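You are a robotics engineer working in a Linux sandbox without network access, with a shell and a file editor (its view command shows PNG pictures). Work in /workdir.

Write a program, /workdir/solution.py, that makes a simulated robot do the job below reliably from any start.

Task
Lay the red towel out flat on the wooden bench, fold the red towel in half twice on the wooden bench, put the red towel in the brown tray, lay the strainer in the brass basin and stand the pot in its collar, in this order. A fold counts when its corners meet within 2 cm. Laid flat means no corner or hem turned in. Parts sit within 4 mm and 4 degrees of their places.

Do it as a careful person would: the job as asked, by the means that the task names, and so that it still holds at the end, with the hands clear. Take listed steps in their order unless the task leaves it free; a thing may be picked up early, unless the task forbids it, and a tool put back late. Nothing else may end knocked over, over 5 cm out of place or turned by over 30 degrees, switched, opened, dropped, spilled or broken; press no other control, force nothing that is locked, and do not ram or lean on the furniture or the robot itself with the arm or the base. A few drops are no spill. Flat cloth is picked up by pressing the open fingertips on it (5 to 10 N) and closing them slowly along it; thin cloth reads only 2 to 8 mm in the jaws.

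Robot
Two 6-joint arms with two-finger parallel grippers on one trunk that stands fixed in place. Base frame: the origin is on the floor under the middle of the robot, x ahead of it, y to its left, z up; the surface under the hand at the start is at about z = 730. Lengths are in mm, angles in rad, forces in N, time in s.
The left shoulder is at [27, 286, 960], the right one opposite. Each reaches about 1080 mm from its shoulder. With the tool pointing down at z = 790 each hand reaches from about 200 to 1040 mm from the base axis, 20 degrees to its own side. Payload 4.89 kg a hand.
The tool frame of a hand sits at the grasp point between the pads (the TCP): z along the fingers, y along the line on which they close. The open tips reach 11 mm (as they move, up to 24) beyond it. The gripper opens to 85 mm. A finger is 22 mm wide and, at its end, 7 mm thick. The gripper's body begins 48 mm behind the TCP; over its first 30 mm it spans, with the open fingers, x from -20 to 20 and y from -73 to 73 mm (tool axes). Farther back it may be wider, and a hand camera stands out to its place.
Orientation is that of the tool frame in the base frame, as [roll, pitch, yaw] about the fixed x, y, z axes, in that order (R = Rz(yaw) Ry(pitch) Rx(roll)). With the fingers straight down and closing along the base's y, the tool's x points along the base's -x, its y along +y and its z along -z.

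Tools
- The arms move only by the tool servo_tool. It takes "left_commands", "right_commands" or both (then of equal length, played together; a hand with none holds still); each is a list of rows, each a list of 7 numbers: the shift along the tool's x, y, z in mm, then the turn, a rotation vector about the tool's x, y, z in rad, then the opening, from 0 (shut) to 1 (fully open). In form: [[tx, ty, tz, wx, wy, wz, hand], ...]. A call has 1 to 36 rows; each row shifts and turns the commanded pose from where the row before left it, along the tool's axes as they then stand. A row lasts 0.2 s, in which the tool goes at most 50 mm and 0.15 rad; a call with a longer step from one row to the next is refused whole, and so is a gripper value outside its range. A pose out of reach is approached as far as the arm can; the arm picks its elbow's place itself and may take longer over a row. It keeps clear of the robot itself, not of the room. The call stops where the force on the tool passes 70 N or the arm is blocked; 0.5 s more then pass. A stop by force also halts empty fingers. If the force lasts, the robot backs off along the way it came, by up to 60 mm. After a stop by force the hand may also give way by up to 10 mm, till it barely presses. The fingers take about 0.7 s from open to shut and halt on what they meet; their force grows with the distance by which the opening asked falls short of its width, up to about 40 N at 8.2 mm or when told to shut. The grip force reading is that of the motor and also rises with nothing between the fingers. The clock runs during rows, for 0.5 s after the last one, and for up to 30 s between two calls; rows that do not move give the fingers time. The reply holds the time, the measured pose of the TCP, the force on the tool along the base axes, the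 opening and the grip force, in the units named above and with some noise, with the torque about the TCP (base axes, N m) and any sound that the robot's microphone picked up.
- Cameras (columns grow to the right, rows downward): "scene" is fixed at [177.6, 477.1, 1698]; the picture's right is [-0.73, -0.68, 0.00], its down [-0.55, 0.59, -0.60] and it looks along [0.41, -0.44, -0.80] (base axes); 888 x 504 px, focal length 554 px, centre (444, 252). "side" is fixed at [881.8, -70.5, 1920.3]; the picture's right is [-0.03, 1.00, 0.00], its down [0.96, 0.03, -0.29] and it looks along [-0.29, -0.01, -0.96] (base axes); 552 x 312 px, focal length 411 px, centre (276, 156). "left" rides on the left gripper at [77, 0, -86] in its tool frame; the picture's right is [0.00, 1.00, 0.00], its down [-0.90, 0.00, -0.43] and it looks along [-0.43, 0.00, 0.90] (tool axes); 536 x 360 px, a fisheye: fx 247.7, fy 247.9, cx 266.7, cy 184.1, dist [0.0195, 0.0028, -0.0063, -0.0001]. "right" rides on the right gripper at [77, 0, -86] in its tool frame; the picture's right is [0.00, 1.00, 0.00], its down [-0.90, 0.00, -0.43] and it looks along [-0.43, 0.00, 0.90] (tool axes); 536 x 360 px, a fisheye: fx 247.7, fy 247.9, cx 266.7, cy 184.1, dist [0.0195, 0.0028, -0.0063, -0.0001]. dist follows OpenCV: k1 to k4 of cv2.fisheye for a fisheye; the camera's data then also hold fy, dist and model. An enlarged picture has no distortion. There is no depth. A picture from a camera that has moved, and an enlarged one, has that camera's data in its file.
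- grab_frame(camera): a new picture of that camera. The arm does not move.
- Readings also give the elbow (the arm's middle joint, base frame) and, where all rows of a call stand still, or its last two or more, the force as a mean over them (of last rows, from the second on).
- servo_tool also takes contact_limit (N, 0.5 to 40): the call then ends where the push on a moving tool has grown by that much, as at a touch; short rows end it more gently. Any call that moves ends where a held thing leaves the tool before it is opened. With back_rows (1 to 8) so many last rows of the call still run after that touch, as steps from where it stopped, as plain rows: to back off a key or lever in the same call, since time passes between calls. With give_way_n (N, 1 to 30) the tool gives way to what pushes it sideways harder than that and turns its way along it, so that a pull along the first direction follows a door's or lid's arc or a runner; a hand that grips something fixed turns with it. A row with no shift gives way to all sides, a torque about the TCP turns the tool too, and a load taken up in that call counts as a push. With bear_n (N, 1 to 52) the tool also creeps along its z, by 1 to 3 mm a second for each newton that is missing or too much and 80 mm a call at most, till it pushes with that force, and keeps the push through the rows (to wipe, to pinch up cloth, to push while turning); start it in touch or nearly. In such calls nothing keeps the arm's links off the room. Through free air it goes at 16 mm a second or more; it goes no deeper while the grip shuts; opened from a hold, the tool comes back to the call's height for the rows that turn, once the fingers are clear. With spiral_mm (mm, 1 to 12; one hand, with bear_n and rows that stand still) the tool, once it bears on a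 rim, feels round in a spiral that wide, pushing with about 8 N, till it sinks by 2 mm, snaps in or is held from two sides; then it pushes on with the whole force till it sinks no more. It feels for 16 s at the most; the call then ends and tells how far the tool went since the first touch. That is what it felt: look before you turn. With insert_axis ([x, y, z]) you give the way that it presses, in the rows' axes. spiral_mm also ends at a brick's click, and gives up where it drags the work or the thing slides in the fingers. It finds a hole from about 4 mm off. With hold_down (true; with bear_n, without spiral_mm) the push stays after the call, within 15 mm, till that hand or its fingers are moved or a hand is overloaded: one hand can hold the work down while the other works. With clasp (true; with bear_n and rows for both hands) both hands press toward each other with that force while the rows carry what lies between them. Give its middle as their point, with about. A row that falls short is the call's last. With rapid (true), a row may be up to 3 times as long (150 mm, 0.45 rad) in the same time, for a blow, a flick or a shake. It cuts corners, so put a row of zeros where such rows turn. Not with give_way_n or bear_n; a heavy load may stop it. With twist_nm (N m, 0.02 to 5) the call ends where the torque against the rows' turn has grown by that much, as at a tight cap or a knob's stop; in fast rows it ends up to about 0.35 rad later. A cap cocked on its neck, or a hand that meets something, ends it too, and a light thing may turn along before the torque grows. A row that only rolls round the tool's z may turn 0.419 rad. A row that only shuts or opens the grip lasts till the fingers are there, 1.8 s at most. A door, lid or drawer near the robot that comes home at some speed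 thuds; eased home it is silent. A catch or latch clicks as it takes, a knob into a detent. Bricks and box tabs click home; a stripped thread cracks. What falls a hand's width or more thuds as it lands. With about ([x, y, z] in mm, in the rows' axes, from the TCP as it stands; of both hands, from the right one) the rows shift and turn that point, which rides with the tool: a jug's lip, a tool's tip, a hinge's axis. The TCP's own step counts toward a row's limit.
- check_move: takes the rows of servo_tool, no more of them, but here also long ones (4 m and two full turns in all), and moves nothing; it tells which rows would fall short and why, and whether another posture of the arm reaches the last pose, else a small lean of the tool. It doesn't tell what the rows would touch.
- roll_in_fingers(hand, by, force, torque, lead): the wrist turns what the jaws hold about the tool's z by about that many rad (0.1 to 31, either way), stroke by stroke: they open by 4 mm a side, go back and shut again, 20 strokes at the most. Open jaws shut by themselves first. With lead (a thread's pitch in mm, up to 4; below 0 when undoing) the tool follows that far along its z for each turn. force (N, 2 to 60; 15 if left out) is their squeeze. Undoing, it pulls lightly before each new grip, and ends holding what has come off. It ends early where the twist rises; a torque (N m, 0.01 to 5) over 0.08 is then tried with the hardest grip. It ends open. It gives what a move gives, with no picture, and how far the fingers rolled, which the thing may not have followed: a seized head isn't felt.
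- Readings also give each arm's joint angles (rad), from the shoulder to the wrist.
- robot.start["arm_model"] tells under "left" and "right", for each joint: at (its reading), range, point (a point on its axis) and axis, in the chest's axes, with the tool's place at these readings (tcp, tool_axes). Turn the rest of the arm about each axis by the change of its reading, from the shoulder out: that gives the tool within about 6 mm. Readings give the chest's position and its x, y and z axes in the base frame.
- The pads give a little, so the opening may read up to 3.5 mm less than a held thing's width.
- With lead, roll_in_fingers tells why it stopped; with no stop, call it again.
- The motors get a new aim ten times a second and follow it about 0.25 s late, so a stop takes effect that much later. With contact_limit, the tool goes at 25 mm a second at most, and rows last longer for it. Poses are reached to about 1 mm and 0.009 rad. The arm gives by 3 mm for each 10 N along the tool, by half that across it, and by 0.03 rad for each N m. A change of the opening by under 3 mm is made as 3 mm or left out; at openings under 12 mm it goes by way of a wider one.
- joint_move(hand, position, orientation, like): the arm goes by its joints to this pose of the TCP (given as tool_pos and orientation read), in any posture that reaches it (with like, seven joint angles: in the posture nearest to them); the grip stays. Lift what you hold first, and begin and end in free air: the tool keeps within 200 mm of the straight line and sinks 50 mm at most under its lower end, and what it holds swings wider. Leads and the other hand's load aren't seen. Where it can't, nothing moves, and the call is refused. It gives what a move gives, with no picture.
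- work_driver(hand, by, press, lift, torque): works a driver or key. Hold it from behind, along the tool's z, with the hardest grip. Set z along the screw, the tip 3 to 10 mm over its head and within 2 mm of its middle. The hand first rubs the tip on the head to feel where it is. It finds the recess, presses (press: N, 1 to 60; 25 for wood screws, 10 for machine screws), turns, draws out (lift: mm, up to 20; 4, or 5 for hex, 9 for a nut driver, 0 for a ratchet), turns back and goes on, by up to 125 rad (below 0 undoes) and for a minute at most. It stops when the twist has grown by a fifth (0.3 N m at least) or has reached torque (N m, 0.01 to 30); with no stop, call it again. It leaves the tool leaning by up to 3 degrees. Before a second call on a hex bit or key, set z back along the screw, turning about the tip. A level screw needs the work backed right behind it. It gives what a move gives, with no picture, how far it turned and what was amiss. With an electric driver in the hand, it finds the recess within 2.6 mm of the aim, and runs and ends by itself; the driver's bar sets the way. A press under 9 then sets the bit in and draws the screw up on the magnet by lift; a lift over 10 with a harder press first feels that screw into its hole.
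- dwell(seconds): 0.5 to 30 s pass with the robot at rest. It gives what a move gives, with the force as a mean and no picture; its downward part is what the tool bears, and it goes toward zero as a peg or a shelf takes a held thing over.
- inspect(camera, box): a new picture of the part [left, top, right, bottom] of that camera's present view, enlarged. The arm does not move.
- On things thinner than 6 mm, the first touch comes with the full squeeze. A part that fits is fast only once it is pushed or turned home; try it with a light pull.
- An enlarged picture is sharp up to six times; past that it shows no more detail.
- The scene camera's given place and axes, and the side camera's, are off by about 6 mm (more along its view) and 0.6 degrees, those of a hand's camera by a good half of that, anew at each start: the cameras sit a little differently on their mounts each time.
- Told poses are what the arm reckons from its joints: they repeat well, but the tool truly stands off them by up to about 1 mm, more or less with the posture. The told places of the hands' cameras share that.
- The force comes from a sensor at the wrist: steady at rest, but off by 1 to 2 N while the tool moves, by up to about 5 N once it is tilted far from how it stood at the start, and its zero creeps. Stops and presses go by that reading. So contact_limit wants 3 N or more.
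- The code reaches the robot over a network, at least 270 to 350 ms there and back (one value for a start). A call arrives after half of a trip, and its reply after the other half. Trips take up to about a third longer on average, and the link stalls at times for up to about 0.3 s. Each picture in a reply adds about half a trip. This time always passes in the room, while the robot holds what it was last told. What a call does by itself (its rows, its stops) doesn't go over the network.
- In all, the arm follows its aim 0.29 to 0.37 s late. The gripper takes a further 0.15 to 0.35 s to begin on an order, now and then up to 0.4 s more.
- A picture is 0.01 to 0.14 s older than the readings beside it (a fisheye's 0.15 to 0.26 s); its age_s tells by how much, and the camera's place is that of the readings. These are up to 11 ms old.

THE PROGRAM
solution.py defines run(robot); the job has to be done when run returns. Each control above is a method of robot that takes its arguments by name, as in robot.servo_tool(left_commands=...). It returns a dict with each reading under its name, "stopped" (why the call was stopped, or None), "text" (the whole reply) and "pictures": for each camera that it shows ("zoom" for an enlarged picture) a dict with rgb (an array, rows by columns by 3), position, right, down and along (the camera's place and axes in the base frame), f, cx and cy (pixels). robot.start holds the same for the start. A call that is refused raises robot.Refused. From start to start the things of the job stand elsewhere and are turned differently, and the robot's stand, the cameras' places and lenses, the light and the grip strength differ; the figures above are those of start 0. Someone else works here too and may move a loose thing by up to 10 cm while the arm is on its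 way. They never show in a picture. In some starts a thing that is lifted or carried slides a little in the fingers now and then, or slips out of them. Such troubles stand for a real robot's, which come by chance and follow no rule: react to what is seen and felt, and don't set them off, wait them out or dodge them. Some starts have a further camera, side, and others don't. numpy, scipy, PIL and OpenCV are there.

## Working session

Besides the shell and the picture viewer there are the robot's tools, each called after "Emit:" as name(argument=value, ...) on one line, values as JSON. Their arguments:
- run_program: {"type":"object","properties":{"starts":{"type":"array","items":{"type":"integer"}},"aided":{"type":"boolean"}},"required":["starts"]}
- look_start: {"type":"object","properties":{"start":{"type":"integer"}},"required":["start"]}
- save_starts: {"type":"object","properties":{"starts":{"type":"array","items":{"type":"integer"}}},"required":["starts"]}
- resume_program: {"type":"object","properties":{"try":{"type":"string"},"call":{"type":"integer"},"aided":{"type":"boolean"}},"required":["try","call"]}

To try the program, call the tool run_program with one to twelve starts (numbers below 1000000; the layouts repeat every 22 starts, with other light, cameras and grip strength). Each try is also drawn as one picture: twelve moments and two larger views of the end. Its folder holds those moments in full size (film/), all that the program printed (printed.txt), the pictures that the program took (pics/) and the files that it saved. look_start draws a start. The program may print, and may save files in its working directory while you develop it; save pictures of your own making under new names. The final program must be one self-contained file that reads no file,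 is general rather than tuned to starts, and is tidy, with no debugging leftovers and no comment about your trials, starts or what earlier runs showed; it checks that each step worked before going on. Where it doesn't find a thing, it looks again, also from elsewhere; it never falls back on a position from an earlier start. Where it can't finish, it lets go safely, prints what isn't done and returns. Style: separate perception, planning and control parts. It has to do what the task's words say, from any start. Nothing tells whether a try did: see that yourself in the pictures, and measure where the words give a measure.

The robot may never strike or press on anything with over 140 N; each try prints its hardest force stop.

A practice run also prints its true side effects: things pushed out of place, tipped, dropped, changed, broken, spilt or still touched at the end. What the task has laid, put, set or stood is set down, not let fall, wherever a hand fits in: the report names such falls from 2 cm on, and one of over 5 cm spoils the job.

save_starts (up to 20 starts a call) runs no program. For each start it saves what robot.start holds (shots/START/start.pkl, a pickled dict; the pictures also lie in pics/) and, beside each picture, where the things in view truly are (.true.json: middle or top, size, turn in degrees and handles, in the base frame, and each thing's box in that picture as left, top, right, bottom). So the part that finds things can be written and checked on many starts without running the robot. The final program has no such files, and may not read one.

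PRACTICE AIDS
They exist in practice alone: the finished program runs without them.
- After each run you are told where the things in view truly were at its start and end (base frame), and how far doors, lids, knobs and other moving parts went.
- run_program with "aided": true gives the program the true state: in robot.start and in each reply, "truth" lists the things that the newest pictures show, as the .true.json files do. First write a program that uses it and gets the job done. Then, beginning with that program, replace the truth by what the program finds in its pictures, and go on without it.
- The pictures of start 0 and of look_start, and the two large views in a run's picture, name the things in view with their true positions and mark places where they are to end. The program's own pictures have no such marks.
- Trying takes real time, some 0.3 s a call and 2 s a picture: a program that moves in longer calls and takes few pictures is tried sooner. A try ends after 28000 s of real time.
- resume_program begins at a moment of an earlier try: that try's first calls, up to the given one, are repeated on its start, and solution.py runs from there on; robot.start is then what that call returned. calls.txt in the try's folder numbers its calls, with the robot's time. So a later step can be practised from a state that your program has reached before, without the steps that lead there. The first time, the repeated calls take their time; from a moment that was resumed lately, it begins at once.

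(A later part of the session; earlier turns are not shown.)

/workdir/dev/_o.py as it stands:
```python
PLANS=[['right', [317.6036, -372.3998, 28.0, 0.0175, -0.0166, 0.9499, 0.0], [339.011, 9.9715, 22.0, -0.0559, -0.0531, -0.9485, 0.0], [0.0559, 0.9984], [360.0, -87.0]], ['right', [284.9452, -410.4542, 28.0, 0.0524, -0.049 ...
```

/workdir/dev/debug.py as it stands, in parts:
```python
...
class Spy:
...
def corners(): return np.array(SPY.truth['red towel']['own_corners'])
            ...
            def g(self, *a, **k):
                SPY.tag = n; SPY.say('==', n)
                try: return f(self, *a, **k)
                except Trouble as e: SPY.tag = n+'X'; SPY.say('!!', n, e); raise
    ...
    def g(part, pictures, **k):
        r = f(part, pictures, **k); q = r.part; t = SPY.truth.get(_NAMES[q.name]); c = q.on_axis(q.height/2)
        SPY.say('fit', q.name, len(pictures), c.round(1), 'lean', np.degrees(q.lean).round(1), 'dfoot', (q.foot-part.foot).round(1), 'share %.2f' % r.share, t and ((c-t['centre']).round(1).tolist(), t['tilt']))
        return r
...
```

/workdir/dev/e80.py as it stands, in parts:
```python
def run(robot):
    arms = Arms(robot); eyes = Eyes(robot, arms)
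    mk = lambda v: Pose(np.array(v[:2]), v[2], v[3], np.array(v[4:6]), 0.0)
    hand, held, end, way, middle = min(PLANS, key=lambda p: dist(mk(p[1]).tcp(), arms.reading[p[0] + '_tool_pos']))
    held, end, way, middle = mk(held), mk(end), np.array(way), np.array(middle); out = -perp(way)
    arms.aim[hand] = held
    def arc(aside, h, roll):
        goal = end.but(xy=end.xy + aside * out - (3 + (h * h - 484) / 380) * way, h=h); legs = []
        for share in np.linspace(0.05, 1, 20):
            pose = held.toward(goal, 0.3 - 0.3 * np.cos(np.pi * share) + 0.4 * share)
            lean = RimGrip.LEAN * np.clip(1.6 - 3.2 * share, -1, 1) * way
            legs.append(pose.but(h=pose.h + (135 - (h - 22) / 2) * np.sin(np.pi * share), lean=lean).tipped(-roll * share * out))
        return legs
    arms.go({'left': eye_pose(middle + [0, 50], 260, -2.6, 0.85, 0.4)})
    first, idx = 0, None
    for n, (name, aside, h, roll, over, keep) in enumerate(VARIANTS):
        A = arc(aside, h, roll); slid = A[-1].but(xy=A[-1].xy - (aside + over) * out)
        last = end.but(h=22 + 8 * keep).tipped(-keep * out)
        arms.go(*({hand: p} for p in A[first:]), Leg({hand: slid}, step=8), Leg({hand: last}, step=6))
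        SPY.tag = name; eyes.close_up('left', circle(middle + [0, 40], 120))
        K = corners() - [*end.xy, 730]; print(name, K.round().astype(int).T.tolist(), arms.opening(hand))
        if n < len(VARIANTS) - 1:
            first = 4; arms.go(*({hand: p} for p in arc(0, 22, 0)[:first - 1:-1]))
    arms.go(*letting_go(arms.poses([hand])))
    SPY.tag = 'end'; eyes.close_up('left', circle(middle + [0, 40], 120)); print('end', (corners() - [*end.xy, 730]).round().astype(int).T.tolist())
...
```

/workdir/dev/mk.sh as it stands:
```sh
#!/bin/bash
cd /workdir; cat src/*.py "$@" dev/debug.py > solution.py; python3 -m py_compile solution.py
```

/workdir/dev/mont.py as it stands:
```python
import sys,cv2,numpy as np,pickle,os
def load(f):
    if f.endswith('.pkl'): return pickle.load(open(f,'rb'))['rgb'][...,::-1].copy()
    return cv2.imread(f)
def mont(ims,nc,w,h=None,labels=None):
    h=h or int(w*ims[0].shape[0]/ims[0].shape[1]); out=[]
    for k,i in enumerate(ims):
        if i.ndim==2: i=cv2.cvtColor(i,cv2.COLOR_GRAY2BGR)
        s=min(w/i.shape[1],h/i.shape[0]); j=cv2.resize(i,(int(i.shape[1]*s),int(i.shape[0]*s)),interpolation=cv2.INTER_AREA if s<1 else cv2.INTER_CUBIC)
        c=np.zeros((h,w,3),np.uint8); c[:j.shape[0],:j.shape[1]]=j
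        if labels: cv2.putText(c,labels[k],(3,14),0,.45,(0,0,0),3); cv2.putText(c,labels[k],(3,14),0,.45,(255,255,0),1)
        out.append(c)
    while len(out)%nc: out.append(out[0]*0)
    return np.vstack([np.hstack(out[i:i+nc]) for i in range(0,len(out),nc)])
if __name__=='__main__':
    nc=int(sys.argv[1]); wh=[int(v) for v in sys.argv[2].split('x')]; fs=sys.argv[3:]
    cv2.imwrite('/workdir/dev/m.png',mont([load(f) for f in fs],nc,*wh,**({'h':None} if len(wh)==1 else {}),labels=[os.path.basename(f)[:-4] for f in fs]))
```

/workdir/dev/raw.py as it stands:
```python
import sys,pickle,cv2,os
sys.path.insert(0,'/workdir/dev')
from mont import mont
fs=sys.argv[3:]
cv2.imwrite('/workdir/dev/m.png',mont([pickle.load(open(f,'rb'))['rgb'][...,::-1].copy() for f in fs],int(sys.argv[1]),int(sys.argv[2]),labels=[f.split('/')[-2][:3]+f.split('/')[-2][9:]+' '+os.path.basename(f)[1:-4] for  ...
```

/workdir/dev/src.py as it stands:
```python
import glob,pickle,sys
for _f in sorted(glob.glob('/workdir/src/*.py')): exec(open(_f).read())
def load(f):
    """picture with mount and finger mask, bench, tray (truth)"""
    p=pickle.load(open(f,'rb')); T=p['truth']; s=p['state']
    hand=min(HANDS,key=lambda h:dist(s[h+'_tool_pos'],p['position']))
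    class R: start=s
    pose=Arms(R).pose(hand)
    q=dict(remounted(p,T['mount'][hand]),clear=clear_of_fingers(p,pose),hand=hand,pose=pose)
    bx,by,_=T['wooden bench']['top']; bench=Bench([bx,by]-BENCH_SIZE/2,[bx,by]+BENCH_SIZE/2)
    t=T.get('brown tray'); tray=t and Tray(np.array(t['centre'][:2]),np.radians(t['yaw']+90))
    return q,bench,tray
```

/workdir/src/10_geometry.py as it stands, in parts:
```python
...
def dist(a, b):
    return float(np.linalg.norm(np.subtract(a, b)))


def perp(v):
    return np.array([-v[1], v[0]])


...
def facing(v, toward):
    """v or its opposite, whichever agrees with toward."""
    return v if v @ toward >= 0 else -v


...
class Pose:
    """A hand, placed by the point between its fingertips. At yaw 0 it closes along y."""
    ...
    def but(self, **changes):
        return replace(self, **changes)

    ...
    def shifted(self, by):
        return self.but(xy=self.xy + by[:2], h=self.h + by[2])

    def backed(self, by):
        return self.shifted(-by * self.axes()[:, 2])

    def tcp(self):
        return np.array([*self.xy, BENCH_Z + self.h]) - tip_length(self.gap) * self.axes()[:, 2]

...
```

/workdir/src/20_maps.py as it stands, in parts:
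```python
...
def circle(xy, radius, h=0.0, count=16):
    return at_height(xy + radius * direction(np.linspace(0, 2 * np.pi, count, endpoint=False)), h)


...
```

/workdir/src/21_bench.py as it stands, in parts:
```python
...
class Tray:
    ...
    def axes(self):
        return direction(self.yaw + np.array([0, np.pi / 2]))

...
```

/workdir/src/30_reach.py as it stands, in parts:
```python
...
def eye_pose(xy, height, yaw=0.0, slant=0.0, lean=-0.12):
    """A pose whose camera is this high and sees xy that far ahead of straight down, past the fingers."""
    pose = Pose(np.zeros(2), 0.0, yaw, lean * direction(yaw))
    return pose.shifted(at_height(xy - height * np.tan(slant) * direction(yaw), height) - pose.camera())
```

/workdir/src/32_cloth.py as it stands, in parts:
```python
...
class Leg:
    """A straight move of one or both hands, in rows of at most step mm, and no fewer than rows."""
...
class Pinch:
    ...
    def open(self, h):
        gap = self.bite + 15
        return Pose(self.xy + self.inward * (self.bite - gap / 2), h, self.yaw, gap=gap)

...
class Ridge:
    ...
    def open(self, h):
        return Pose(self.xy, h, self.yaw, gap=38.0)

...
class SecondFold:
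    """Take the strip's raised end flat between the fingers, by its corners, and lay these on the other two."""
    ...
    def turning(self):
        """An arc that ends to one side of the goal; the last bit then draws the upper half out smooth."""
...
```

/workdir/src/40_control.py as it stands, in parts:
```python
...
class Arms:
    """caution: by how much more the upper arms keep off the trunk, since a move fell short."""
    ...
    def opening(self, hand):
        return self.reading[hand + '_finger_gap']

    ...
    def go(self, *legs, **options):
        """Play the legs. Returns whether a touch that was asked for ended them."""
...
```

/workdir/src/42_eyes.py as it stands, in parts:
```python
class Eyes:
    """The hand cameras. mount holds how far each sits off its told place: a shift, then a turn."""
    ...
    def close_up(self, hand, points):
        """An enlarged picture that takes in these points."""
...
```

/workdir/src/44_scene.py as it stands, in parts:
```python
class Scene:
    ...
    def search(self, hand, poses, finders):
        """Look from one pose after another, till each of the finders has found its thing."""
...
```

```bash
cd /workdir; cat runs/123_start274/calls.txt | cut -c1-400; cat runs/123_start274/log.txt | cut -c1-600; cat src/40_control.py src/30_reach.py src/10_geometry.py
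```

```text
1 1.6 s servo_tool
2 1.9 s grab_frame
3 4.4 s servo_tool
4 4.7 s grab_frame
5 7.3 s servo_tool
6 7.6 s grab_frame
7 13.0 s servo_tool
8 13.3 s grab_frame
9 21.4 s servo_tool
10 21.7 s grab_frame
11 27.5 s servo_tool
12 27.8 s inspect
13 32.1 s servo_tool
14 32.4 s inspect
15 39.2 s servo_tool
16 39.5 s inspect
17 43.7 s servo_tool
18 44.0 s inspect
19 47.4 s servo_tool
20 49.5 s servo_tool
21 52.8 s servo_tool
22 61.0 s servo_tool
23 62.9 s servo_tool
24 64.9 s servo_tool
25 68.7 s servo_tool
26 69.0 s inspect
27 72.5 s servo_tool
28 74.6 s servo_tool
29 78.8 s servo_tool
30 86.9 s servo_tool
31 88.0 s servo_tool
32 90.0 s servo_tool
33 92.9 s servo_tool
34 93.2 s inspect
35 96.4 s servo_tool
36 98.5 s servo_tool
37 101.9 s servo_tool
38 110.0 s servo_tool
39 111.5 s servo_tool
40 114.1 s servo_tool
41 117.0 s servo_tool
42 117.3 s inspect
43 123.2 s servo_tool
44 125.3 s servo_tool
45 129.5 s servo_tool
46 130.9 s servo_tool
47 135.8 s servo_tool
48 139.3 s servo_tool
49 143.8 s servo_tool
50 145.6 s dwell
51 147.4 s dwell
52 151.8 s servo_tool
53 153.7 s servo_tool
54 157.6 s servo_tool
55 157.9 s inspect
56 163.3 s servo_tool
57 165.4 s servo_tool
58 170.2 s servo_tool
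59 171.6 s servo_tool
60 175.3 s servo_tool
61 178.4 s servo_tool
62 182.8 s servo_tool
63 184.6 s dwell
64 186.4 s dwell
65 190.9 s servo_tool
66 192.8 s servo_tool
67 196.7 s servo_tool
68 197.1 s inspect
69 202.8 s servo_tool
70 204.9 s servo_tool
71 208.8 s servo_tool
72 210.2 s servo_tool
73 213.2 s servo_tool
74 215.9 s servo_tool
75 224.1 s servo_tool
76 226.2 s servo_tool
77 228.2 s servo_tool
78 233.3 s servo_tool
79 233.8 s inspect
80 239.8 s servo_tool
81 242.0 s servo_tool
82 245.9 s servo_tool
83 247.3 s servo_tool
84 255.5 s servo_tool
85 259.0 s servo_tool
86 260.9 s servo_tool
87 265.9 s servo_tool
88 266.2 s inspect
89 272.5 s servo_tool
90 274.6 s servo_tool
91 277.9 s servo_tool
92 279.5 s servo_tool
93 287.7 s servo_tool
94 291.8 s servo_tool
95 293.8 s servo_tool
96 298.9 s servo_tool
97 299.2 s inspect
98 308.6 s servo_tool
99 316.7 s servo_tool
100 324.9 s servo_tool
101 327.2 s servo_tool
102 330.8 s servo_tool
103 331.1 s inspect
104 334.1 s servo_tool
105 334.4 s inspect
106 335.1 s inspect
107 335.8 s inspect
108 336.6 s inspect
109 339.7 s servo_tool
110 340.0 s inspect
111 340.7 s inspect
112 341.4 s inspect
113 342.1 s inspect
114 344.5 s servo_tool
115 344.8 s grab_frame
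116 351.8 s servo_tool
117 353.9 s servo_tool
118 359.1 s servo_tool
119 367.3 s servo_tool
120 371.2 s servo_tool
121 373.2 s servo_tool
122 377.3 s servo_tool
123 377.6 s inspect
124 382.4 s servo_tool
125 382.7 s inspect
126 387.6 s servo_tool
127 387.9 s inspect
128 388.4 s grab_frame
129 388.8 s grab_frame
130 389.3 s grab_frame
131 394.8 s servo_tool
132 401.3 s servo_tool
  [29] t=394.8 l [524.0, 111.2, 207.2] F[-0.1, -0.1, -1.0] g85.3 
  [66] t=401.3 r [366.5, 29.1, 117.5] F[0.7, -1.0, -1.3] g2.5 right hand out of reach, approached as far as the arm can: row 28 (row 28: the arm would meet the other arm; short by 6.0 mm and 0.017 rad)
   joints [0.223, 0.34, 0.0, 1.682, 1.721, 1.304, -2.417] [0.925, 0.785, 0.0, 1.307, 1.237, 2.037, 1.185]
Traceback (most recent call last):
  File "solution.py", line 1872, in run
    try: _run(SPY)
         ~~~~^^^^^
  File "solution.py", line 1826, in run
    arms.go(*({hand: p} for p in A[first:]), Leg({hand: slid}, step=8), Leg({hand: last}, step=6))
    ~~~~~~~^^^^^^^^^^^^^^^^^^^^^^^^^^^^^^^^^^^^^^^^^^^^^^^^^^^^^^^^^^^^^^^^^^^^^^^^^^^^^^^^^^^^^^^
  File "solution.py", line 1290, in go
    raise Trouble(stopped or 'a pose was out of reach')
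<run_path>.Trouble: a pose was out of reach

# ---------------------------------------------------------------------------
# Control
# ---------------------------------------------------------------------------

def retry(times, step, recover):
    for remaining in reversed(range(times)):
        try:
            return step()
        except Trouble:
            recover()
            if not remaining:
                raise


class Arms:
    """caution: by how much more the upper arms keep off the trunk, since a move fell short."""

    def __init__(self, robot, bench=None):
        self.robot, self.bench, self.caution = robot, bench, 0.0
        self.reading = robot.start
        self.aim = {}
        for hand in HANDS:
            xy = np.array(self.reading[hand + '_tool_pos'][:2])
            self.aim[hand] = Pose(xy, 0.0, easy_yaw(hand, xy), gap=min(self.opening(hand), FULL_GAP))

    def opening(self, hand):
        return self.reading[hand + '_finger_gap']

    def settle(self):
        self.reading = self.robot.dwell(seconds=1.0)

    def holds(self, hand, width):
        self.settle()
        return self.opening(hand) > width

    def force(self, hand):
        return np.array(self.reading[hand + '_wrist_force'])

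    def pose(self, hand):
        axes = Rotation.from_euler('xyz', self.reading[hand + '_orientation']).as_matrix()
        tcp = np.array(self.reading[hand + '_tool_pos'])
        pose = self.aim[hand].but(yaw=easy_yaw(hand, tcp[:2])).with_axes(axes)
        return pose.shifted(tcp - pose.tcp())

    def poses(self, hands=HANDS):
        return {hand: self.pose(hand) for hand in hands}

    def extend(self, way, leg, share):
        """Add the poses for this share of what is left of the leg."""
        goals = {hand: within_reach(hand, way[hand][-1].toward(goal, share), self.bench, self.caution)
                 for hand, goal in leg.goals.items()}
        ends = {hand: (poses[-1], goals.get(hand, poses[-1])) for hand, poses in way.items()}
        count = leg.rows
        for start, goal in ends.values():
            change = goal.vector() - start.vector()
            count = max(count, np.linalg.norm(change[:3]) / leg.step, dist(start.tcp(), goal.tcp()) / max(leg.step, 45),
                        (abs(change[3]) + np.hypot(*change[4:6])) / 0.14)
        count = int(np.ceil(count))
        for hand, (start, goal) in ends.items():
            way[hand] += [start.toward(goal, (k + 1) / count) for k in range(count)]

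    def waypoints(self, legs):
        way = {hand: [self.pose(hand)] for hand in HANDS if any(hand in leg.goals for leg in legs)}
        for leg in legs:
            if any(overreach(hand, way[hand][-1].toward(goal, 0.5)) and dist(way[hand][-1].xy, goal.xy) > 40
                   for hand, goal in leg.goals.items()):
                self.extend(way, leg, 0.5)
            self.extend(way, leg, 1.0)
        return way

    @staticmethod
    def row(start, goal):
        back = start.axes().T
        turn = Rotation.from_matrix(back @ goal.axes()).as_rotvec()
        opening = 0.0 if goal.squeeze else np.clip(goal.gap / FULL_GAP, 0, 1)
        return [float(v) for v in (*back @ (goal.tcp() - start.tcp()), *turn, opening)]

    def go(self, *legs, **options):
        """Play the legs. Returns whether a touch that was asked for ended them."""
        way = self.waypoints([leg if isinstance(leg, Leg) else Leg(leg) for leg in legs])
        for first in range(0, max(map(len, way.values())) - 1, 36):
            part = {hand: poses[first:first + 37] for hand, poses in way.items()}
            rows = {hand + '_commands': list(map(self.row, poses, poses[1:])) for hand, poses in part.items()}
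            try:
                self.reading = self.robot.servo_tool(**rows, **options)
            except self.robot.Refused as refusal:
                raise Trouble(f'a move was refused: {refusal}') from refusal
            stopped = self.reading['stopped']
            short = 'out of reach' in self.reading['text']
            self.aim.update({hand: poses[0 if stopped or short else -1] for hand, poses in part.items()})
            if stopped and 'as much as was asked' in stopped:
                return True
            if short or stopped:
                self.caution = min(self.caution + 0.05 * short, 0.15)
                raise Trouble(stopped or 'a pose was out of reach')
        return False

    def withdraw(self):
        """Open the hands and raise them well clear of the work."""
        poses = alter(self.poses(), gap=FULL_GAP, squeeze=False)
        self.go(Leg(poses, rows=4), {hand: pose.but(h=max(pose.h, 280)) for hand, pose in poses.items()})

    def press(self, poses, newtons):
        """Set the fingertips down on the bench; returns the poses that push with that force."""
        free = {hand: self.force(hand)[2] for hand in poses}
        self.go(Leg(alter(poses, h=12), step=30), Leg(alter(poses, h=0.5), step=6))
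        return {hand: pose.but(h=self.pose(hand).h + 0.3 * (self.force(hand)[2] - free[hand] - newtons))
                for hand, pose in poses.items()}


# ---------------------------------------------------------------------------
# Planning: reach
# ---------------------------------------------------------------------------

def arm_base(hand):
    return np.array([60.0, 420.0 * SIDE[hand], 960.0])


def wrist_frame(hand, pose):
    """The wrist as seen from the arm's base, the way the arm points, and the wrist's middle axis."""
    along = pose.axes()[:, 2]
    wrist = pose.tcp() - 242 * along - arm_base(hand)
    out = direction(heading(wrist) + SIDE[hand] * np.arcsin(min(1.0, 134 / np.hypot(*wrist[:2]))))
    return wrist, out, unit(np.cross(along, [*perp(out), 0]))


def wrist_place(hand, pose):
    """How far out and how far up from the shoulder the forearm must end for this pose."""
    wrist, out, middle_axis = wrist_frame(hand, pose)
    end = wrist - 100 * middle_axis
    return end[:2] @ out, end[2]


def wrist_roll(hand, pose):
    """The angle of the arm's last joint."""
    _, out, middle_axis = wrist_frame(hand, pose)
    x, y, _ = middle_axis @ pose.axes()
    rough = pose.yaw - heading(out)
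    return rough + wrap(np.arctan2(-y, -x) - rough)


def stretch(hand, pose):
    return float(np.hypot(*wrist_place(hand, pose)))


def meets_trunk(hand, pose, caution):
    """Whether the upper arm leans back too far; it has less room when the arm points to the left."""
    (out, up), reach = wrist_place(hand, pose), stretch(hand, pose)
    pitch = np.arctan2(out, up) - np.arccos(np.clip((425 ** 2 + reach ** 2 - 392 ** 2) / (850 * reach), -1, 1))
    return pitch - caution < np.interp(heading(wrist_frame(hand, pose)[1]), [-0.2, 0.1, 0.5], [-0.65, -0.44, -0.34])


def overreach(hand, pose, caution=0.0):
    """1 where the pose is too far for the arm, -1 where it is too near, else 0."""
    return int(stretch(hand, pose) > 805) - int(wrist_place(hand, pose)[0] < 170 or meets_trunk(hand, pose, caution))


def too_far(hand, xy):
    """By how many mm the upright hand falls short of this place on the bench."""
    return max(0.0, stretch(hand, Pose(xy, 0.0)) - 790)


def meets_shelf(pose, bench):
    """Whether the wrist would be as high and as far back as the shelf over the bench."""
    wrist = pose.tcp() - 242 * pose.axes()[:, 2]
    return bench is not None and wrist[2] > BENCH_Z + 610 and wrist[0] > bench.low[0] + 485


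def within_reach(hand, pose, bench, caution):
    """The same fingertip place, with the hand leant as little as brings it into reach."""
    out = unit(pose.xy - arm_base(hand)[:2])
    for _ in range(25):
        excess = int(meets_shelf(pose, bench)) or overreach(hand, pose, caution)
        if not excess:
            break
        pose = pose.tipped(0.05 * excess * out)
    roll = wrist_roll(hand, pose)
    return pose.but(yaw=pose.yaw + np.clip(roll, -2.9, 2.9) - roll)


def easy_yaw(hand, xy):
    """The yaw at which the wrist's last joint is in the middle of its range."""
    out = xy - arm_base(hand)[:2]
    return heading(out) + SIDE[hand] * 134 / np.linalg.norm(out)


def yaw_for(closing, near=0.0):
    """The yaw nearest to near at which the fingers close along this line."""
    return near + wrap(heading(closing) - np.pi / 2 - near, np.pi)


def untwisted(hand, poses):
    """The poses of one grip, all turned by the same half turns, so that the last joint has most room."""
    choices = [[pose.but(yaw=pose.yaw + turns * np.pi) for pose in poses] for turns in range(-2, 3)]
    return min(choices, key=lambda choice: max(abs(wrist_roll(hand, pose)) for pose in choice))


def eye_pose(xy, height, yaw=0.0, slant=0.0, lean=-0.12):
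    """A pose whose camera is this high and sees xy that far ahead of straight down, past the fingers."""
    pose = Pose(np.zeros(2), 0.0, yaw, lean * direction(yaw))
    return pose.shifted(at_height(xy - height * np.tan(slant) * direction(yaw), height) - pose.camera())


"""Lay the towel flat, fold it twice, put it in the tray, then stack the basin, strainer and pot.

The parts, in order: geometry, perception, planning, control, the job.
Lengths are in mm and angles in rad; a height named h is counted from the bench top.
"""
from contextlib import suppress
from dataclasses import dataclass, replace
from functools import partial
from itertools import combinations, permutations, product

import cv2
import numpy as np
from scipy import ndimage, optimize
from scipy.spatial.transform import Rotation

BENCH_Z = 730.0
BENCH_SIZE = np.array([820.0, 1220.0])
LONG, SHORT = 400.0, 300.0

HANDS = ('left', 'right')
SIDE = {'left': 1, 'right': -1}
OTHER = {'left': 'right', 'right': 'left'}
FULL_GAP = 85.0
CAMERA_IN_TOOL = np.array([77.0, 0.0, -86.0])
TOOL_DOWN = np.diag([-1.0, 1.0, -1.0])


class Trouble(Exception):
    """A step did not go as planned."""


# ---------------------------------------------------------------------------
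# Geometry
# ---------------------------------------------------------------------------

def unit(v):
    v = np.asarray(v, float)
    return v / np.maximum(np.linalg.norm(v, axis=-1, keepdims=True), 1e-9)


def dist(a, b):
    return float(np.linalg.norm(np.subtract(a, b)))


def perp(v):
    return np.array([-v[1], v[0]])


def heading(v):
    return float(np.arctan2(v[1], v[0]))


def direction(angle):
    return np.stack([np.cos(angle), np.sin(angle)], -1)


def wrap(angle, period=2 * np.pi):
    return (angle + period / 2) % period - period / 2


def facing(v, toward):
    """v or its opposite, whichever agrees with toward."""
    return v if v @ toward >= 0 else -v


def swing(lean):
    """The rotation that swings a hanging axis toward the level vector lean, by its length."""
    return Rotation.from_rotvec([lean[1], -lean[0], 0]).as_matrix()


def tip_length(gap):
    """How far the fingertips reach beyond the tool's centre point at this opening."""
    return float(np.interp(gap, [20, 30, 40, 50, 60, 70, 85], [24, 23.2, 22.3, 20.8, 18.7, 16.1, 10.8]))


@dataclass(frozen=True)
class Pose:
    """A hand, placed by the point between its fingertips. At yaw 0 it closes along y."""
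    xy: np.ndarray
    h: float
    yaw: float = 0.0
    lean: tuple = (0.0, 0.0)
    gap: float = FULL_GAP
    squeeze: bool = False

    def but(self, **changes):
        return replace(self, **changes)

    def vector(self):
        return np.array([*self.xy, self.h, self.yaw, *self.lean, self.gap], float)

    def toward(self, goal, share):
        v = self.vector() + share * (goal.vector() - self.vector())
        return Pose(v[:2], v[2], v[3], v[4:6], v[6], goal.squeeze)

    def axes(self):
        return swing(self.lean) @ Rotation.from_euler('z', self.yaw).as_matrix() @ TOOL_DOWN

    def with_axes(self, axes):
        lean = unit(axes[:2, 2]) * np.arccos(np.clip(-axes[2, 2], -1, 1))
        yaw = heading((swing(-lean) @ axes @ TOOL_DOWN)[:2, 0])
        return self.but(yaw=self.yaw + wrap(yaw - self.yaw), lean=lean)

    def tipped(self, lean):
        return self.with_axes(swing(lean) @ self.axes())

    def shifted(self, by):
        return self.but(xy=self.xy + by[:2], h=self.h + by[2])

    def backed(self, by):
        return self.shifted(-by * self.axes()[:, 2])

    def tcp(self):
        return np.array([*self.xy, BENCH_Z + self.h]) - tip_length(self.gap) * self.axes()[:, 2]

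    def camera(self):
        return self.tcp() + self.axes() @ CAMERA_IN_TOOL
```

```bash
cd /workdir; sed -i 's/eye_pose(middle + \[0, 50\], 260, -2.6, 0.85, 0.4)/eye_pose(middle + [0, 50], 360, -2.7, 0.9, 0.4)/' dev/e80.py; dev/mk.sh dev/_o.py dev/e80.py
```

```text
(no output)
```

Emit:
resume_program(try="122_start274", call=127, aided=true)

```text
start 274: the program ran to its end; ended at 495 s after 28 calls; force stops 0; side effects: none; picture: runs/124_start274/film.png
truly, at the start (base frame, mm): red towel middle [560.0, 224.0, 750.0], its own corners [[678.0, 197.0, 731.0], [531.0, 227.0, 731.0], [512.0, 123.0, 731.0], [642.0, 304.0, 731.0]], 23% lying open; wooden bench top [678.0, -170.0, 730.0], turned 90.0 degrees; towel tray top [404.0, -455.0, 735.0], turned -88.0 degrees; brass basin middle [641.0, -263.0, 754.0], turned -62.0 degrees; brass strainer middle [698.0, -571.0, 744.0], turned 106.0 degrees; brass water pot middle [798.0, -407.0, 783.0], turned 74.0 degrees; brown tray middle [404.0, -455.0, 741.0], turned -88.0 degrees; reed mat middle [678.0, -435.0, 732.0], turned -90.0 degrees
truly, at the end (base frame, mm): red towel middle [357.0, -29.0, 736.0], its own corners [[294.0, 74.0, 735.0], [314.0, 63.0, 736.0], [299.0, 77.0, 750.0], [293.0, 73.0, 734.0]], 25% lying open; wooden bench top [678.0, -170.0, 730.0], turned 90.0 degrees; towel tray top [404.0, -455.0, 735.0], turned -88.0 degrees; brass basin middle [641.0, -263.0, 754.0], turned -62.0 degrees; brass strainer middle [698.0, -571.0, 744.0], turned 106.0 degrees; brass water pot middle [798.0, -407.0, 783.0], turned 74.0 degrees
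A [[-48, 2, -33, -49], [18, 8, 16, 15], [6, 4, 11, 5]] 2.5
B [[-47, -13, -35, -49], [18, 12, 16, 15], [10, 13, 38, 8]] 2.5
C [[-48, -3, -29, -50], [18, 8, 20, 16], [4, 4, 11, 3]] 2.5
D [[-47, -15, -44, -48], [17, 5, 16, 15], [11, 4, 18, 9]] 2.5
E [[-47, -32, -46, -49], [18, 4, 14, 16], [7, 7, 24, 6]] 2.5
G [[-48, -4, -30, -50], [18, 3, 20, 16], [5, 4, 12, 4]] 2.5
H [[-48, -24, -42, -49], [18, 9, 16, 15], [8, 11, 37, 6]] 2.5
end [[-48, -28, -43, -49], [17, 6, 20, 16], [5, 6, 20, 4]]
```

```bash
cd /workdir; cat dev/debug.py; cat dev/pg.py; grep -n "fold_again" -A14 runs/122_start274/log.txt | cut -c1-420 | head -50; ls runs/124_start274
```

```text
# ---- development hooks ----
import pickle, time
class Spy:
    def __init__(s, robot):
        s.r = robot; s.start = robot.start; s.Refused = robot.Refused; s.n = 0; s.truth = {}; s.state = robot.start; s.tag = ''; s.log = open('log.txt', 'w'); s.t0 = time.time(); s.note(robot.start)
        for cam in ('left', 'right', 'scene'):
            if cam not in s.start.setdefault('pictures', {}):
                o = robot.grab_frame(camera=cam); s.start['pictures'].update(o['pictures'])
                for t in o.get('truth') or []: s.truth[t['name']] = t
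        if 'left_tool_pos' not in s.start:
            o = robot.dwell(seconds=.5); s.start.update({k: v for k, v in o.items() if k != 'pictures'})
    def note(s, o):
        for t in o.get('truth') or []: s.truth[t['name']] = t
        if 'left_tool_pos' in o: s.state = o
        for k, p in (o.get('pictures') or {}).items():
            if o is s.start: break
            s.n += 1
            pickle.dump(dict(p, truth=dict(s.truth), state={k: v for k, v in s.state.items() if k not in ('pictures', 'truth')}), open(f'p{s.n:03d}_{s.tag}.pkl', 'wb'))
            t = s.truth.get('red towel', {})
            s.say(f'pic {s.n} {s.tag}', np.array(t.get('own_corners', []), int).tolist(), t.get('lies_open'), t.get('top_z'))
        return o
    def say(s, *a): print(*a, file=s.log, flush=True)
    def __getattr__(s, name):
        def call(**k):
            o = s.note(getattr(s.r, name)(**k))
            if name == 'servo_tool':
                ex = ' | '.join(l[:260] for l in o['text'].split('\n') if not l.startswith(('left_', 'right_', 'time', 'chest', 'left joints', 'right joints', 'truth')))
                s.say(f"  [{time.time()-s.t0:.0f}] t={o['time']}", *[f"{h[0]} {np.round(np.array(o[h+'_tool_pos'])-[0,0,730],1).tolist()} F{o[h+'_wrist_force']} g{o[h+'_finger_gap']}" for h in HANDS if h+'_commands' in k], ex)
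            if name == 'servo_tool' and 'reach' in o['text']: s.say('   joints', o['left_joint angles'], o['right_joint angles'])
            if name == 'dwell': s.say('  dwell', o['left_finger_gap'], o['right_finger_gap'])
            if name == 'check_move': s.say('check', o['text'][:400].replace('\n', ' | '))
            return o
        return call
_run = run
def run(robot):
    global SPY
    SPY = Spy(robot)
    try: _run(SPY)
    except Exception as e:
        import traceback; SPY.say(traceback.format_exc()); print('EXC', repr(e)[:150])
def corners(): return np.array(SPY.truth['red towel']['own_corners'])
def pic(cam, box=None, tag=''):
    SPY.tag = tag
    o = SPY.grab_frame(camera=cam) if box is None else SPY.inspect(camera=cam, box=[int(v) for v in box])
    return next(iter(o['pictures'].values()))
def _tagged(cls, names):
    for n in names:
        def mk(f, n):
            def g(self, *a, **k):
                SPY.tag = n; SPY.say('==', n)
                try: return f(self, *a, **k)
                except Trouble as e: SPY.tag = n+'X'; SPY.say('!!', n, e); raise
            return g
        if hasattr(cls, n): setattr(cls, n, mk(getattr(cls, n), n))
_tagged(TowelWork, ['trail', 'spread', 'stroke', 'curls', 'fold_once', 'fold_again', 'stow'])

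_tagged(BrassWork, ['try_to_stack', 'calibrate', 'grip', 'set_into', 'check_seat', 'stand_up'])
_tagged(Scene, ['find_bench', 'find_tray', 'find_parts'])
_NAMES = {'basin': 'brass basin', 'strainer': 'brass strainer', 'pot': 'brass water pot'}
def _fit(f):
    def g(part, pictures, **k):
        r = f(part, pictures, **k); q = r.part; t = SPY.truth.get(_NAMES[q.name]); c = q.on_axis(q.height/2)
        SPY.say('fit', q.name, len(pictures), c.round(1), 'lean', np.degrees(q.lean).round(1), 'dfoot', (q.foot-part.foot).round(1), 'share %.2f' % r.share, t and ((c-t['centre']).round(1).tolist(), t['tilt']))
        return r
    return g
fit_part, fit_collar = _fit(fit_part), _fit(fit_collar)

_ei = Eyes.__init__
def _eyes_init(self, *a): _ei(self, *a); SPY.truth['mount'] = self.mount
Eyes.__init__ = _eyes_init
_tagged(TowelWork, ['calibrate', 'recover'])
def _bench(f):
    def g(self):
        f(self); b = self.bench
        SPY.truth.setdefault('wooden bench', {'top': [*(b.low + b.high) / 2, 730]})
    return g
Scene.find_bench = _bench(Scene.find_bench)

def _logged(name, show):
    f = globals()[name]
    def g(*a, **k):
        r = f(*a, **k); SPY.say('--', name, show(r, *a)); return r
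    globals()[name] = g
_ch = TowelWork.corner_faults
def _heights(self, towel):
    SPY.tag = 'curls'; SPY.say('== curls'); r = _ch(self, towel)
    K = np.array(SPY.truth.get('red towel', {}).get('own_corners', np.zeros((4, 3))))
    SPY.say('-- corner_heights', r[0].round(1).tolist(), [int(K[np.argmin(np.linalg.norm(K[:, :2]-c, axis=1)), 2]-730) for c in towel.corners()], r[1].round(1).tolist(), towel.corners().round().tolist(), round(heading(towel.axes()[0]), 3)); return r
TowelWork.corner_faults = _heights
_logged('is_folded', lambda r, t, n, l: (n, r, t.size().round(), round(t.share, 3), round(Checks(t, 1).disorder(), 3)))
_logged('read_sheet', lambda r, t: (round(t.share, 2), r and [(int(f.depth), int(np.degrees(heading(f.outward))), 'T' * any(f is g for g in r.flaps_on_top())) for f in r.flaps]))
exec(open('/workdir/dev/src.py').read())
import re,pickle,os
from multiprocessing import Pool
def one(f):
    try:
        q,b,tr=load(f); t=find_towel(q,b,tr); K=np.array(q['truth']['red towel']['own_corners'])
        P=max(np.linalg.norm((a-b)[:2]) for a,b in combinations(K,2)); D=max(np.linalg.norm(a-b) for a,b in combinations(K,2))
        if P>70: return
        v=Map(q,t.middle-[110,140],t.middle+[110,140],1.0)
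        return dict(f=f,P=P,D=D,K=K,outline=t.outline,axes=t.axes(),middle=t.middle,size=t.size(),dis=Checks(t,1).disorder(),tray=tr.clearance(t.middle)<0,rgb=v.rgb,eye=q['position'],disc=Checks(t,1).disorder(t.corners()[1],45))
    except Exception as e: print(f,repr(e))
fs=[]; seen=set()
for d in sorted(glob.glob('runs/*_start*')):
    if int(d[5:8])<74 or not os.path.exists(d+'/log.txt'): continue
    L=open(d+'/log.txt').read().split('\n')
    for i,l in enumerate(L):
        if l.startswith('-- is_folded (2'):
            m=[m for m in L[:i] if m.startswith('pic')]
            if not m or '[[' not in m[-1]: continue
            key=m[-1][m[-1].index('[['):]
            if key in seen: continue
            seen.add(key); fs+=glob.glob(d+'/p%03d_*'%int(m[-1].split()[1]))
print(len(fs))
with Pool(2) as p: R=[r for r in p.map(one,fs) if r]
pickle.dump(R,open('dev/packets.pkl','wb'))
160:== fold_again
161-  [900] t=382.4 l [520.5, 623.2, 261.0] F[-0.6, 0.3, -0.1] g85.3 r [320.9, -390.4, 42.1] F[1.1, -1.0, -1.9] g36.0 
162-pic 29 rdy [[295, 75, 740], [277, -326, 766], [273, -336, 749], [293, 72, 738]] 0.51 767.0
163-  [913] t=387.6 r [320.8, -340.0, 42.2] F[0.5, 1.3, -0.5] g2.5 
164-pic 30 held [[295, 75, 740], [280, -314, 771], [275, -331, 757], [293, 72, 738]] 0.5 771.0
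165-  [952] t=396.0 r [342.6, 76.4, 33.3] F[1.0, -0.9, -1.5] g2.5 
166-  dwell 85.3 2.5
167-  [965] t=399.7 r [345.6, 133.7, 82.6] F[0.6, -1.1, -2.1] g24.5 
168-  [970] t=404.2 l [426.5, -38.4, 402.4] F[-0.5, -0.3, -0.5] g85.3 r [548.9, -580.1, 292.7] F[0.1, -0.1, -0.4] g85.3 
169:pic 31 fold_again [[295, 74, 741], [323, 55, 734], [297, 69, 754], [294, 71, 740]] 0.26 755.0
170--- is_folded (2, np.True_, array([151., 212.]), np.float64(0.264), np.float64(0.007))
171-== stroke
172-  [993] t=412.1 l [309.9, 58.0, 60.2] F[-0.7, 0.3, 0.8] g76.3 r [549.0, -579.7, 291.6] F[0.0, -0.4, -0.1] g85.3 
173-  [995] t=415.5 l [427.5, -37.6, 405.3] F[-0.5, 0.4, 0.2] g85.3 r [549.0, -579.5, 290.7] F[0.0, -0.5, 0.0] g85.3 
174-pic 32 stroke [[293, 75, 737], [321, 62, 735], [295, 74, 748], [291, 72, 736]] 0.26 748.0
175--- is_folded (2, np.True_, array([152., 210.]), np.float64(0.263), np.float64(0.003))
176-== stow
177-== find_tray
178-  [999] t=418.7 r [475.1, -410.0, 306.0] F[-0.4, -0.2, -0.1] g85.3 
179-pic 33 find_tray [[293, 75, 737], [321, 62, 735], [295, 74, 748], [291, 72, 736]] 0.26 748.0
180-  [1007] t=425.8 l [519.9, 624.3, 258.6] F[0.1, 1.0, 0.4] g85.3 r [346.4, -125.6, 131.7] F[0.0, -0.5, 0.0] g49.3 
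181-  [1010] t=427.9 r [346.7, -126.0, 23.8] F[-0.5, -0.1, 6.4] g49.7 
182-  [1025] t=431.9 r [348.2, -102.5, 31.9] F[-0.3, -0.2, -0.2] g2.9 
183-  [1065] t=440.1 l [391.3, -145.8, 24.4] F[-2.7, 3.1, 1.7] g0.0 r [393.4, -299.3, 69.1] F[0.3, -0.7, -2.2] g2.9 
calls.txt
film
film.png
log.txt
p001_A.pkl
p002_B.pkl
p003_C.pkl
p004_D.pkl
p005_E.pkl
p006_G.pkl
p007_H.pkl
p008_end.pkl
pics
printed.txt
solution.py
```

```bash
cd /workdir; python3 dev/raw.py 4 450 $(ls runs/124_start274/p*.pkl); echo
```

```text
(no output)
```

View /workdir/dev/m.png

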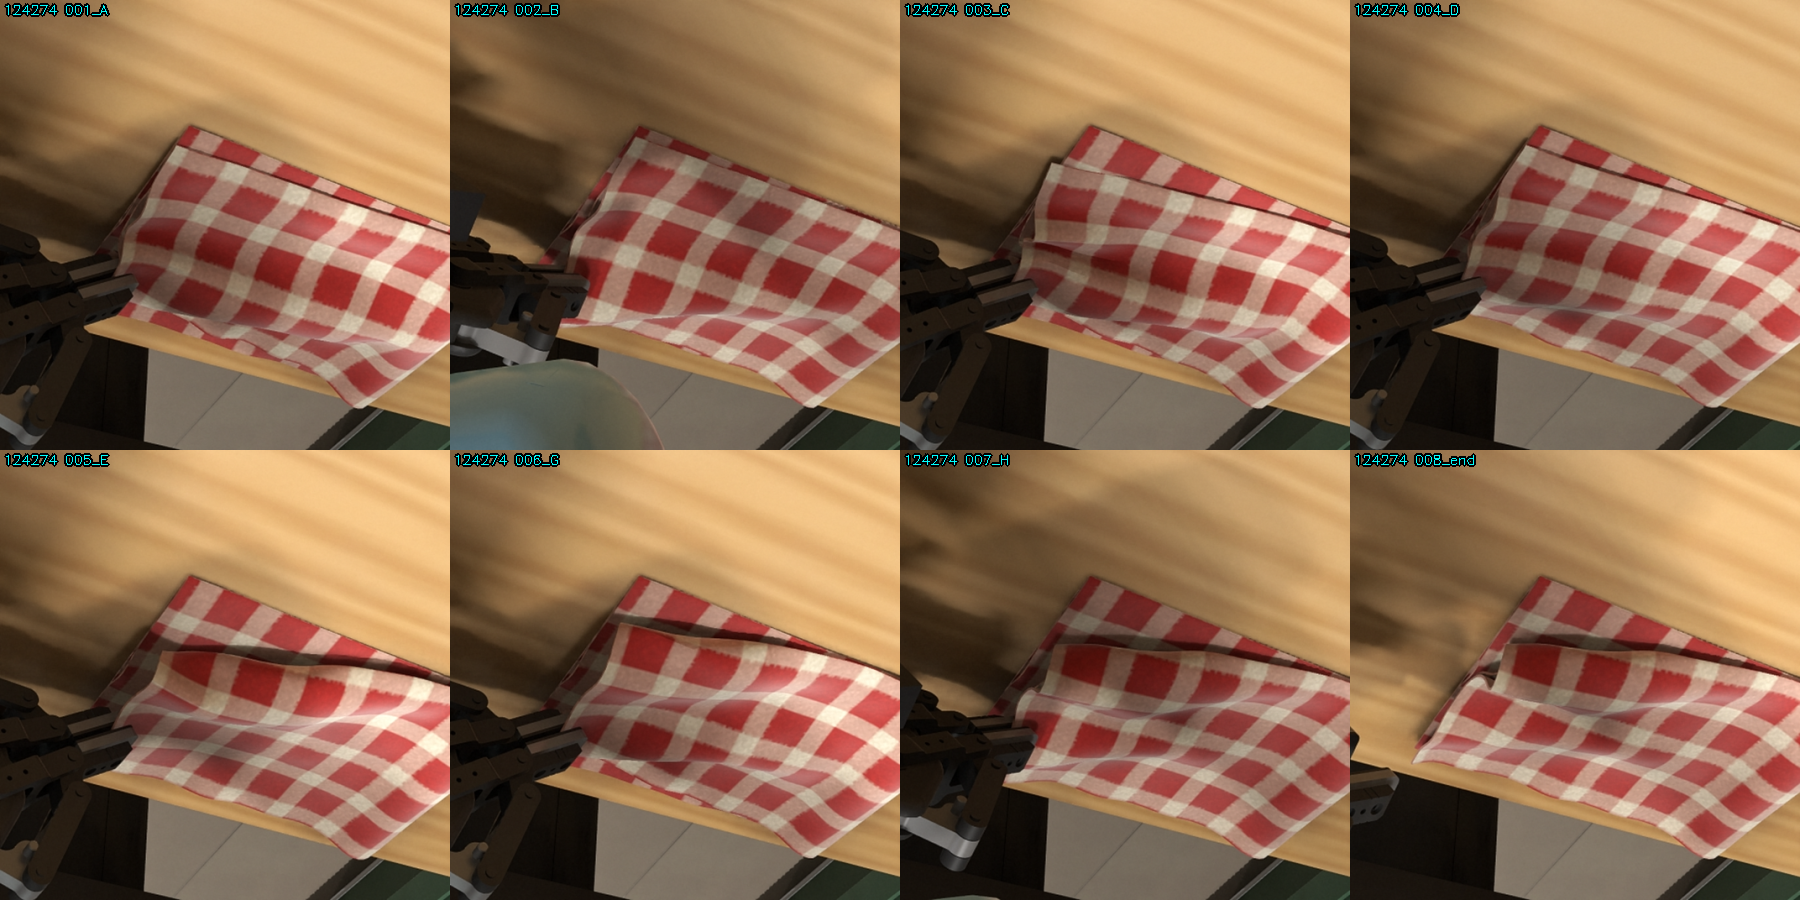

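```bash
cd /workdir; cat > dev/off.py <<'E'
import glob,os,re,numpy as np,sys
seen=set()
for d in sorted(glob.glob('runs/*_start*')):
    if int(d[5:8])<int(sys.argv[1]) or not os.path.exists(d+'/log.txt'): continue
    L=open(d+'/log.txt').read().split('\n')
    for i,l in enumerate(L):
        if l!='== fold_again': continue
        before=[m for m in L[:i] if m.startswith('pic') and '[[' in m]
        if not before: continue
        K0=np.array(eval(re.search(r'\[\[.*\]\]',before[-1]).group()))
        j=next((k for k in range(i+1,len(L)) if L[k].startswith(('==','-- is_folded'))),len(L))
        seg=L[i:j]
        rs=[(np.array(eval(m.group(1))),float(m.group(2))) for s in seg if (m:=re.search(r' r (\[[^\]]*\]) F\[[^\]]*\] g([\d.]+)',s))]
        held=[r for r in rs if r[1]<5]
        after=[m for m in seg if m.startswith('pic') and '[[' in m and 'fold_again' in m]
        if len(held)<2 or not after: continue
        K=np.array(eval(re.search(r'\[\[.*\]\]',after[-1]).group()))
        if str(K) in seen: continue
        seen.add(str(K))
        o=np.argsort(K0[:,1]); mv=o[:2]; st=o[2:]
        mv=mv[np.argsort(-K0[mv,2])]
        base=K[st].mean(0)
        print(d[5:],'g',held[-1][1],'off',(K0[mv,0]-held[0][0][0]).round(),'z0',K0[mv,2]-730,'low-end',(base[0]-held[-1][0][0]).round(),'res',[(K[m]-[*base[:2],730]).round().astype(int).tolist() for m in mv])
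E
python3 dev/off.py 108
```

```text
114_start198 g 2.6 off [-45. -47.] z0 [27 24] low-end -45.0 res [[4, 1, 13], [4, -3, 16]]
114_start200 g 2.5 off [-49. -44.] z0 [26 15] low-end -46.0 res [[22, 20, 5], [7, -2, 22]]
114_start205 g 2.5 off [-47. -46.] z0 [22 17] low-end -41.0 res [[-7, -2, 10], [-4, -18, 19]]
114_start216 g 2.0 off [-48. -44.] z0 [27 16] low-end -39.0 res [[-10, -5, 22], [-6, -17, 27]]
114_start217 g 2.4 off [-43. -47.] z0 [22 18] low-end -42.0 res [[1, -4, 13], [-5, -2, 16]]
119_start220 g 2.0 off [-44. -45.] z0 [25 18] low-end -46.0 res [[6, -25, 19], [6, -4, 31]]
119_start222 g 2.4 off [-49. -51.] z0 [33 15] low-end -41.0 res [[-6, -16, 8], [-8, -2, 15]]
119_start227 g 2.4 off [-41. -46.] z0 [24 17] low-end -50.0 res [[20, -6, 16], [10, 2, 22]]
119_start227 g 2.4 off [-44. -45.] z0 [24 17] low-end -46.0 res [[7, -14, 21], [8, -10, 31]]
119_start236 g 2.4 off [-42. -48.] z0 [35 19] low-end -47.0 res [[28, -7, 4], [8, -7, 25]]
119_start240 g 2.4 off [-46. -50.] z0 [23 18] low-end -48.0 res [[5, -18, 11], [-1, -6, 16]]
120_start163 g 2.3 off [-46. -46.] z0 [23 22] low-end -52.0 res [[6, 6, 15], [9, 10, 15]]
121_start242 g 2.4 off [-49. -51.] z0 [22 19] low-end -46.0 res [[0, -2, 12], [-4, -2, 13]]
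121_start245 g 2.8 off [-46. -47.] z0 [22 19] low-end -46.0 res [[2, -1, 14], [4, -3, 14]]
121_start247 g 1.6 off [-55. -51.] z0 [26 16] low-end -48.0 res [[34, 14, 8], [10, -16, 21]]
121_start248 g 2.3 off [-50. -46.] z0 [30 27] low-end -41.0 res [[-6, 6, 10], [0, -7, 16]]
121_start251 g 2.4 off [-48. -46.] z0 [25 22] low-end -48.0 res [[8, 12, 7], [6, 4, 10]]
122_start254 g 2.0 off [-46. -48.] z0 [33 26] low-end -44.0 res [[-4, -6, 4], [-4, -8, 11]]
122_start255 g 2.3 off [-49. -49.] z0 [24 23] low-end -60.0 res [[34, -7, 11], [24, 13, 8]]
122_start256 g 2.9 off [-46. -45.] z0 [27 25] low-end -40.0 res [[-2, 5, 18], [0, 1, 18]]
122_start257 g 2.5 off [-48. -47.] z0 [23 15] low-end -46.0 res [[16, -5, 17], [8, -11, 16]]
122_start258 g 2.4 off [-47. -47.] z0 [23 13] low-end -43.0 res [[-1, -6, 13], [0, -4, 21]]
122_start259 g 2.3 off [-49. -48.] z0 [23 16] low-end -40.0 res [[-6, 1, 9], [-6, -13, 17]]
122_start259 g 2.3 off [-43. -48.] z0 [33 25] low-end -28.0 res [[-8, -8, 11], [-13, -4, 18]]
122_start260 g 2.3 off [-51. -51.] z0 [26 22] low-end -43.0 res [[-6, 4, 6], [-11, -8, 10]]
122_start260 g 2.3 off [-47. -49.] z0 [32 17] low-end -41.0 res [[-1, 11, 6], [1, 12, 11]]
122_start261 g 2.7 off [-48. -48.] z0 [30 26] low-end -43.0 res [[3, 4, 3], [-1, -6, 14]]
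122_start262 g 2.5 off [-46. -48.] z0 [27 27] low-end -42.0 res [[24, 2, 18], [3, 2, 9]]
122_start263 g 2.4 off [-47. -48.] z0 [24 20] low-end -40.0 res [[-6, -9, 14], [-7, -7, 19]]
122_start265 g 2.8 off [-46. -49.] z0 [26 22] low-end -50.0 res [[2, 0, 12], [6, 0, 21]]
122_start274 g 2.5 off [-44. -48.] z0 [36 19] low-end -48.0 res [[28, -18, 4], [2, -4, 24]]
```

```bash
cd /workdir; python3 - <<'E'
s=open('dev/e80.py').read()
plans=s[s.index('PLANS=['):]
open('dev/e81.py','w').write('''def run(robot):
    arms = Arms(robot); eyes = Eyes(robot, arms)
    mk = lambda v: Pose(np.array(v[:2]), v[2], v[3], np.array(v[4:6]), 0.0)
    hand, held, end, way, middle = min(PLANS, key=lambda p: dist(mk(p[1]).tcp(), arms.reading[p[0] + '_tool_pos']))
    plan = SecondFold.__new__(SecondFold)
    plan.hand, plan.held, plan.end, plan.way, middle = hand, mk(held), mk(end), np.array(way), np.array(middle); out = -perp(plan.way); end = plan.end; way = plan.way
    arms.aim[hand] = plan.held
    def show(name):
        SPY.tag = name; eyes.close_up('left', circle(middle + [0, 40], 120))
        print(name, (corners() - [*end.xy, 730]).round().astype(int).T.tolist(), arms.opening(hand))
    legs = plan.turning(); legs[0].goals['left'] = eye_pose(middle + [0, 50], 360, -2.7, 0.9, 0.4)
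    arms.go(*legs); show('land')
    opened = end.but(gap=20.0).shifted(10 * facing(end.axes()[:, 1], np.array([0, 0, 1])))
    low = opened.but(h=opened.h - DOWN, xy=opened.xy - IN * way)
    half = low.but(xy=low.xy - 30 * out)
    arms.go(Leg({hand: opened}, rows=3), Leg({hand: low}, rows=2), Leg({hand: half}, step=6)); show('half')
    gone = low.but(xy=low.xy - 65 * out)
    arms.go(Leg({hand: gone}, step=6), {hand: gone.backed(70)}); show('end')
DOWN, IN = 3, 3
'''+plans)
E
dev/mk.sh dev/_o.py dev/e81.py; grep -n "class Tray" -A22 src/21_bench.py
```

```text
26:class Tray:
27-    xy: np.ndarray
28-    yaw: float
29-    SIZE = np.array([222.0, 282.0])
30-    RIM, FLOOR = 22.0, 5.0
31-
32-    def axes(self):
33-        return direction(self.yaw + np.array([0, np.pi / 2]))
34-
35-    def place(self, local):
36-        return self.xy + np.asarray(local) @ self.axes()
37-
38-    def local(self, xy):
39-        return (xy - self.xy) @ self.axes().T
40-
41-    def clearance(self, xy):
42-        """How far these points are outside the tray."""
43-        return (abs(self.local(xy)) - self.SIZE / 2).max(-1)
44-
45-    def outline(self, margin):
46-        corners = (self.SIZE / 2 + margin) * [[-1, -1], [-1, 1], [1, 1], [1, -1]]
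47-        return self.place(np.vstack([np.linspace(corners[k - 1], corners[k], 50)[4:-4] for k in range(4)]))
48-Traceback (most recent call last):
  File "<stdin>", line 2, in <module>
ValueError: substring not found
cat: dev/e81.py: No such file or directory
```

Emit:
resume_program(try="122_start274", call=127, aided=true)

```text
start 274: the program ran to its end; ended at 1820 s after 459 calls; force stops 0; side effects: none; picture: runs/125_start274/film.png
truly, at the start (base frame, mm): red towel middle [560.0, 224.0, 750.0], its own corners [[678.0, 197.0, 731.0], [531.0, 227.0, 731.0], [512.0, 123.0, 731.0], [642.0, 304.0, 731.0]], 23% lying open; wooden bench top [678.0, -170.0, 730.0], turned 90.0 degrees; towel tray top [404.0, -455.0, 735.0], turned -88.0 degrees; brass basin middle [641.0, -263.0, 754.0], turned -62.0 degrees; brass strainer middle [698.0, -571.0, 744.0], turned 106.0 degrees; brass water pot middle [798.0, -407.0, 783.0], turned 74.0 degrees; brown tray middle [404.0, -455.0, 741.0], turned -88.0 degrees; reed mat middle [678.0, -435.0, 732.0], turned -90.0 degrees
truly, at the end (base frame, mm): red towel middle [407.0, -452.0, 739.0], its own corners [[343.0, -354.0, 759.0], [339.0, -353.0, 743.0], [339.0, -351.0, 745.0], [368.0, -365.0, 739.0]], 25% lying open; wooden bench top [678.0, -170.0, 730.0], turned 90.0 degrees; towel tray top [404.0, -455.0, 735.0], turned -88.0 degrees; brass basin middle [745.0, -275.0, 755.0], turned -71.0 degrees; brass strainer middle [745.0, -275.0, 776.0], turned 106.0 degrees; brass water pot middle [745.0, -275.0, 818.0], turned 70.0 degrees; reed mat middle [678.0, -435.0, 732.0], turned -90.0 degrees; brown tray middle [404.0, -455.0, 741.0], turned -88.0 degrees
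```

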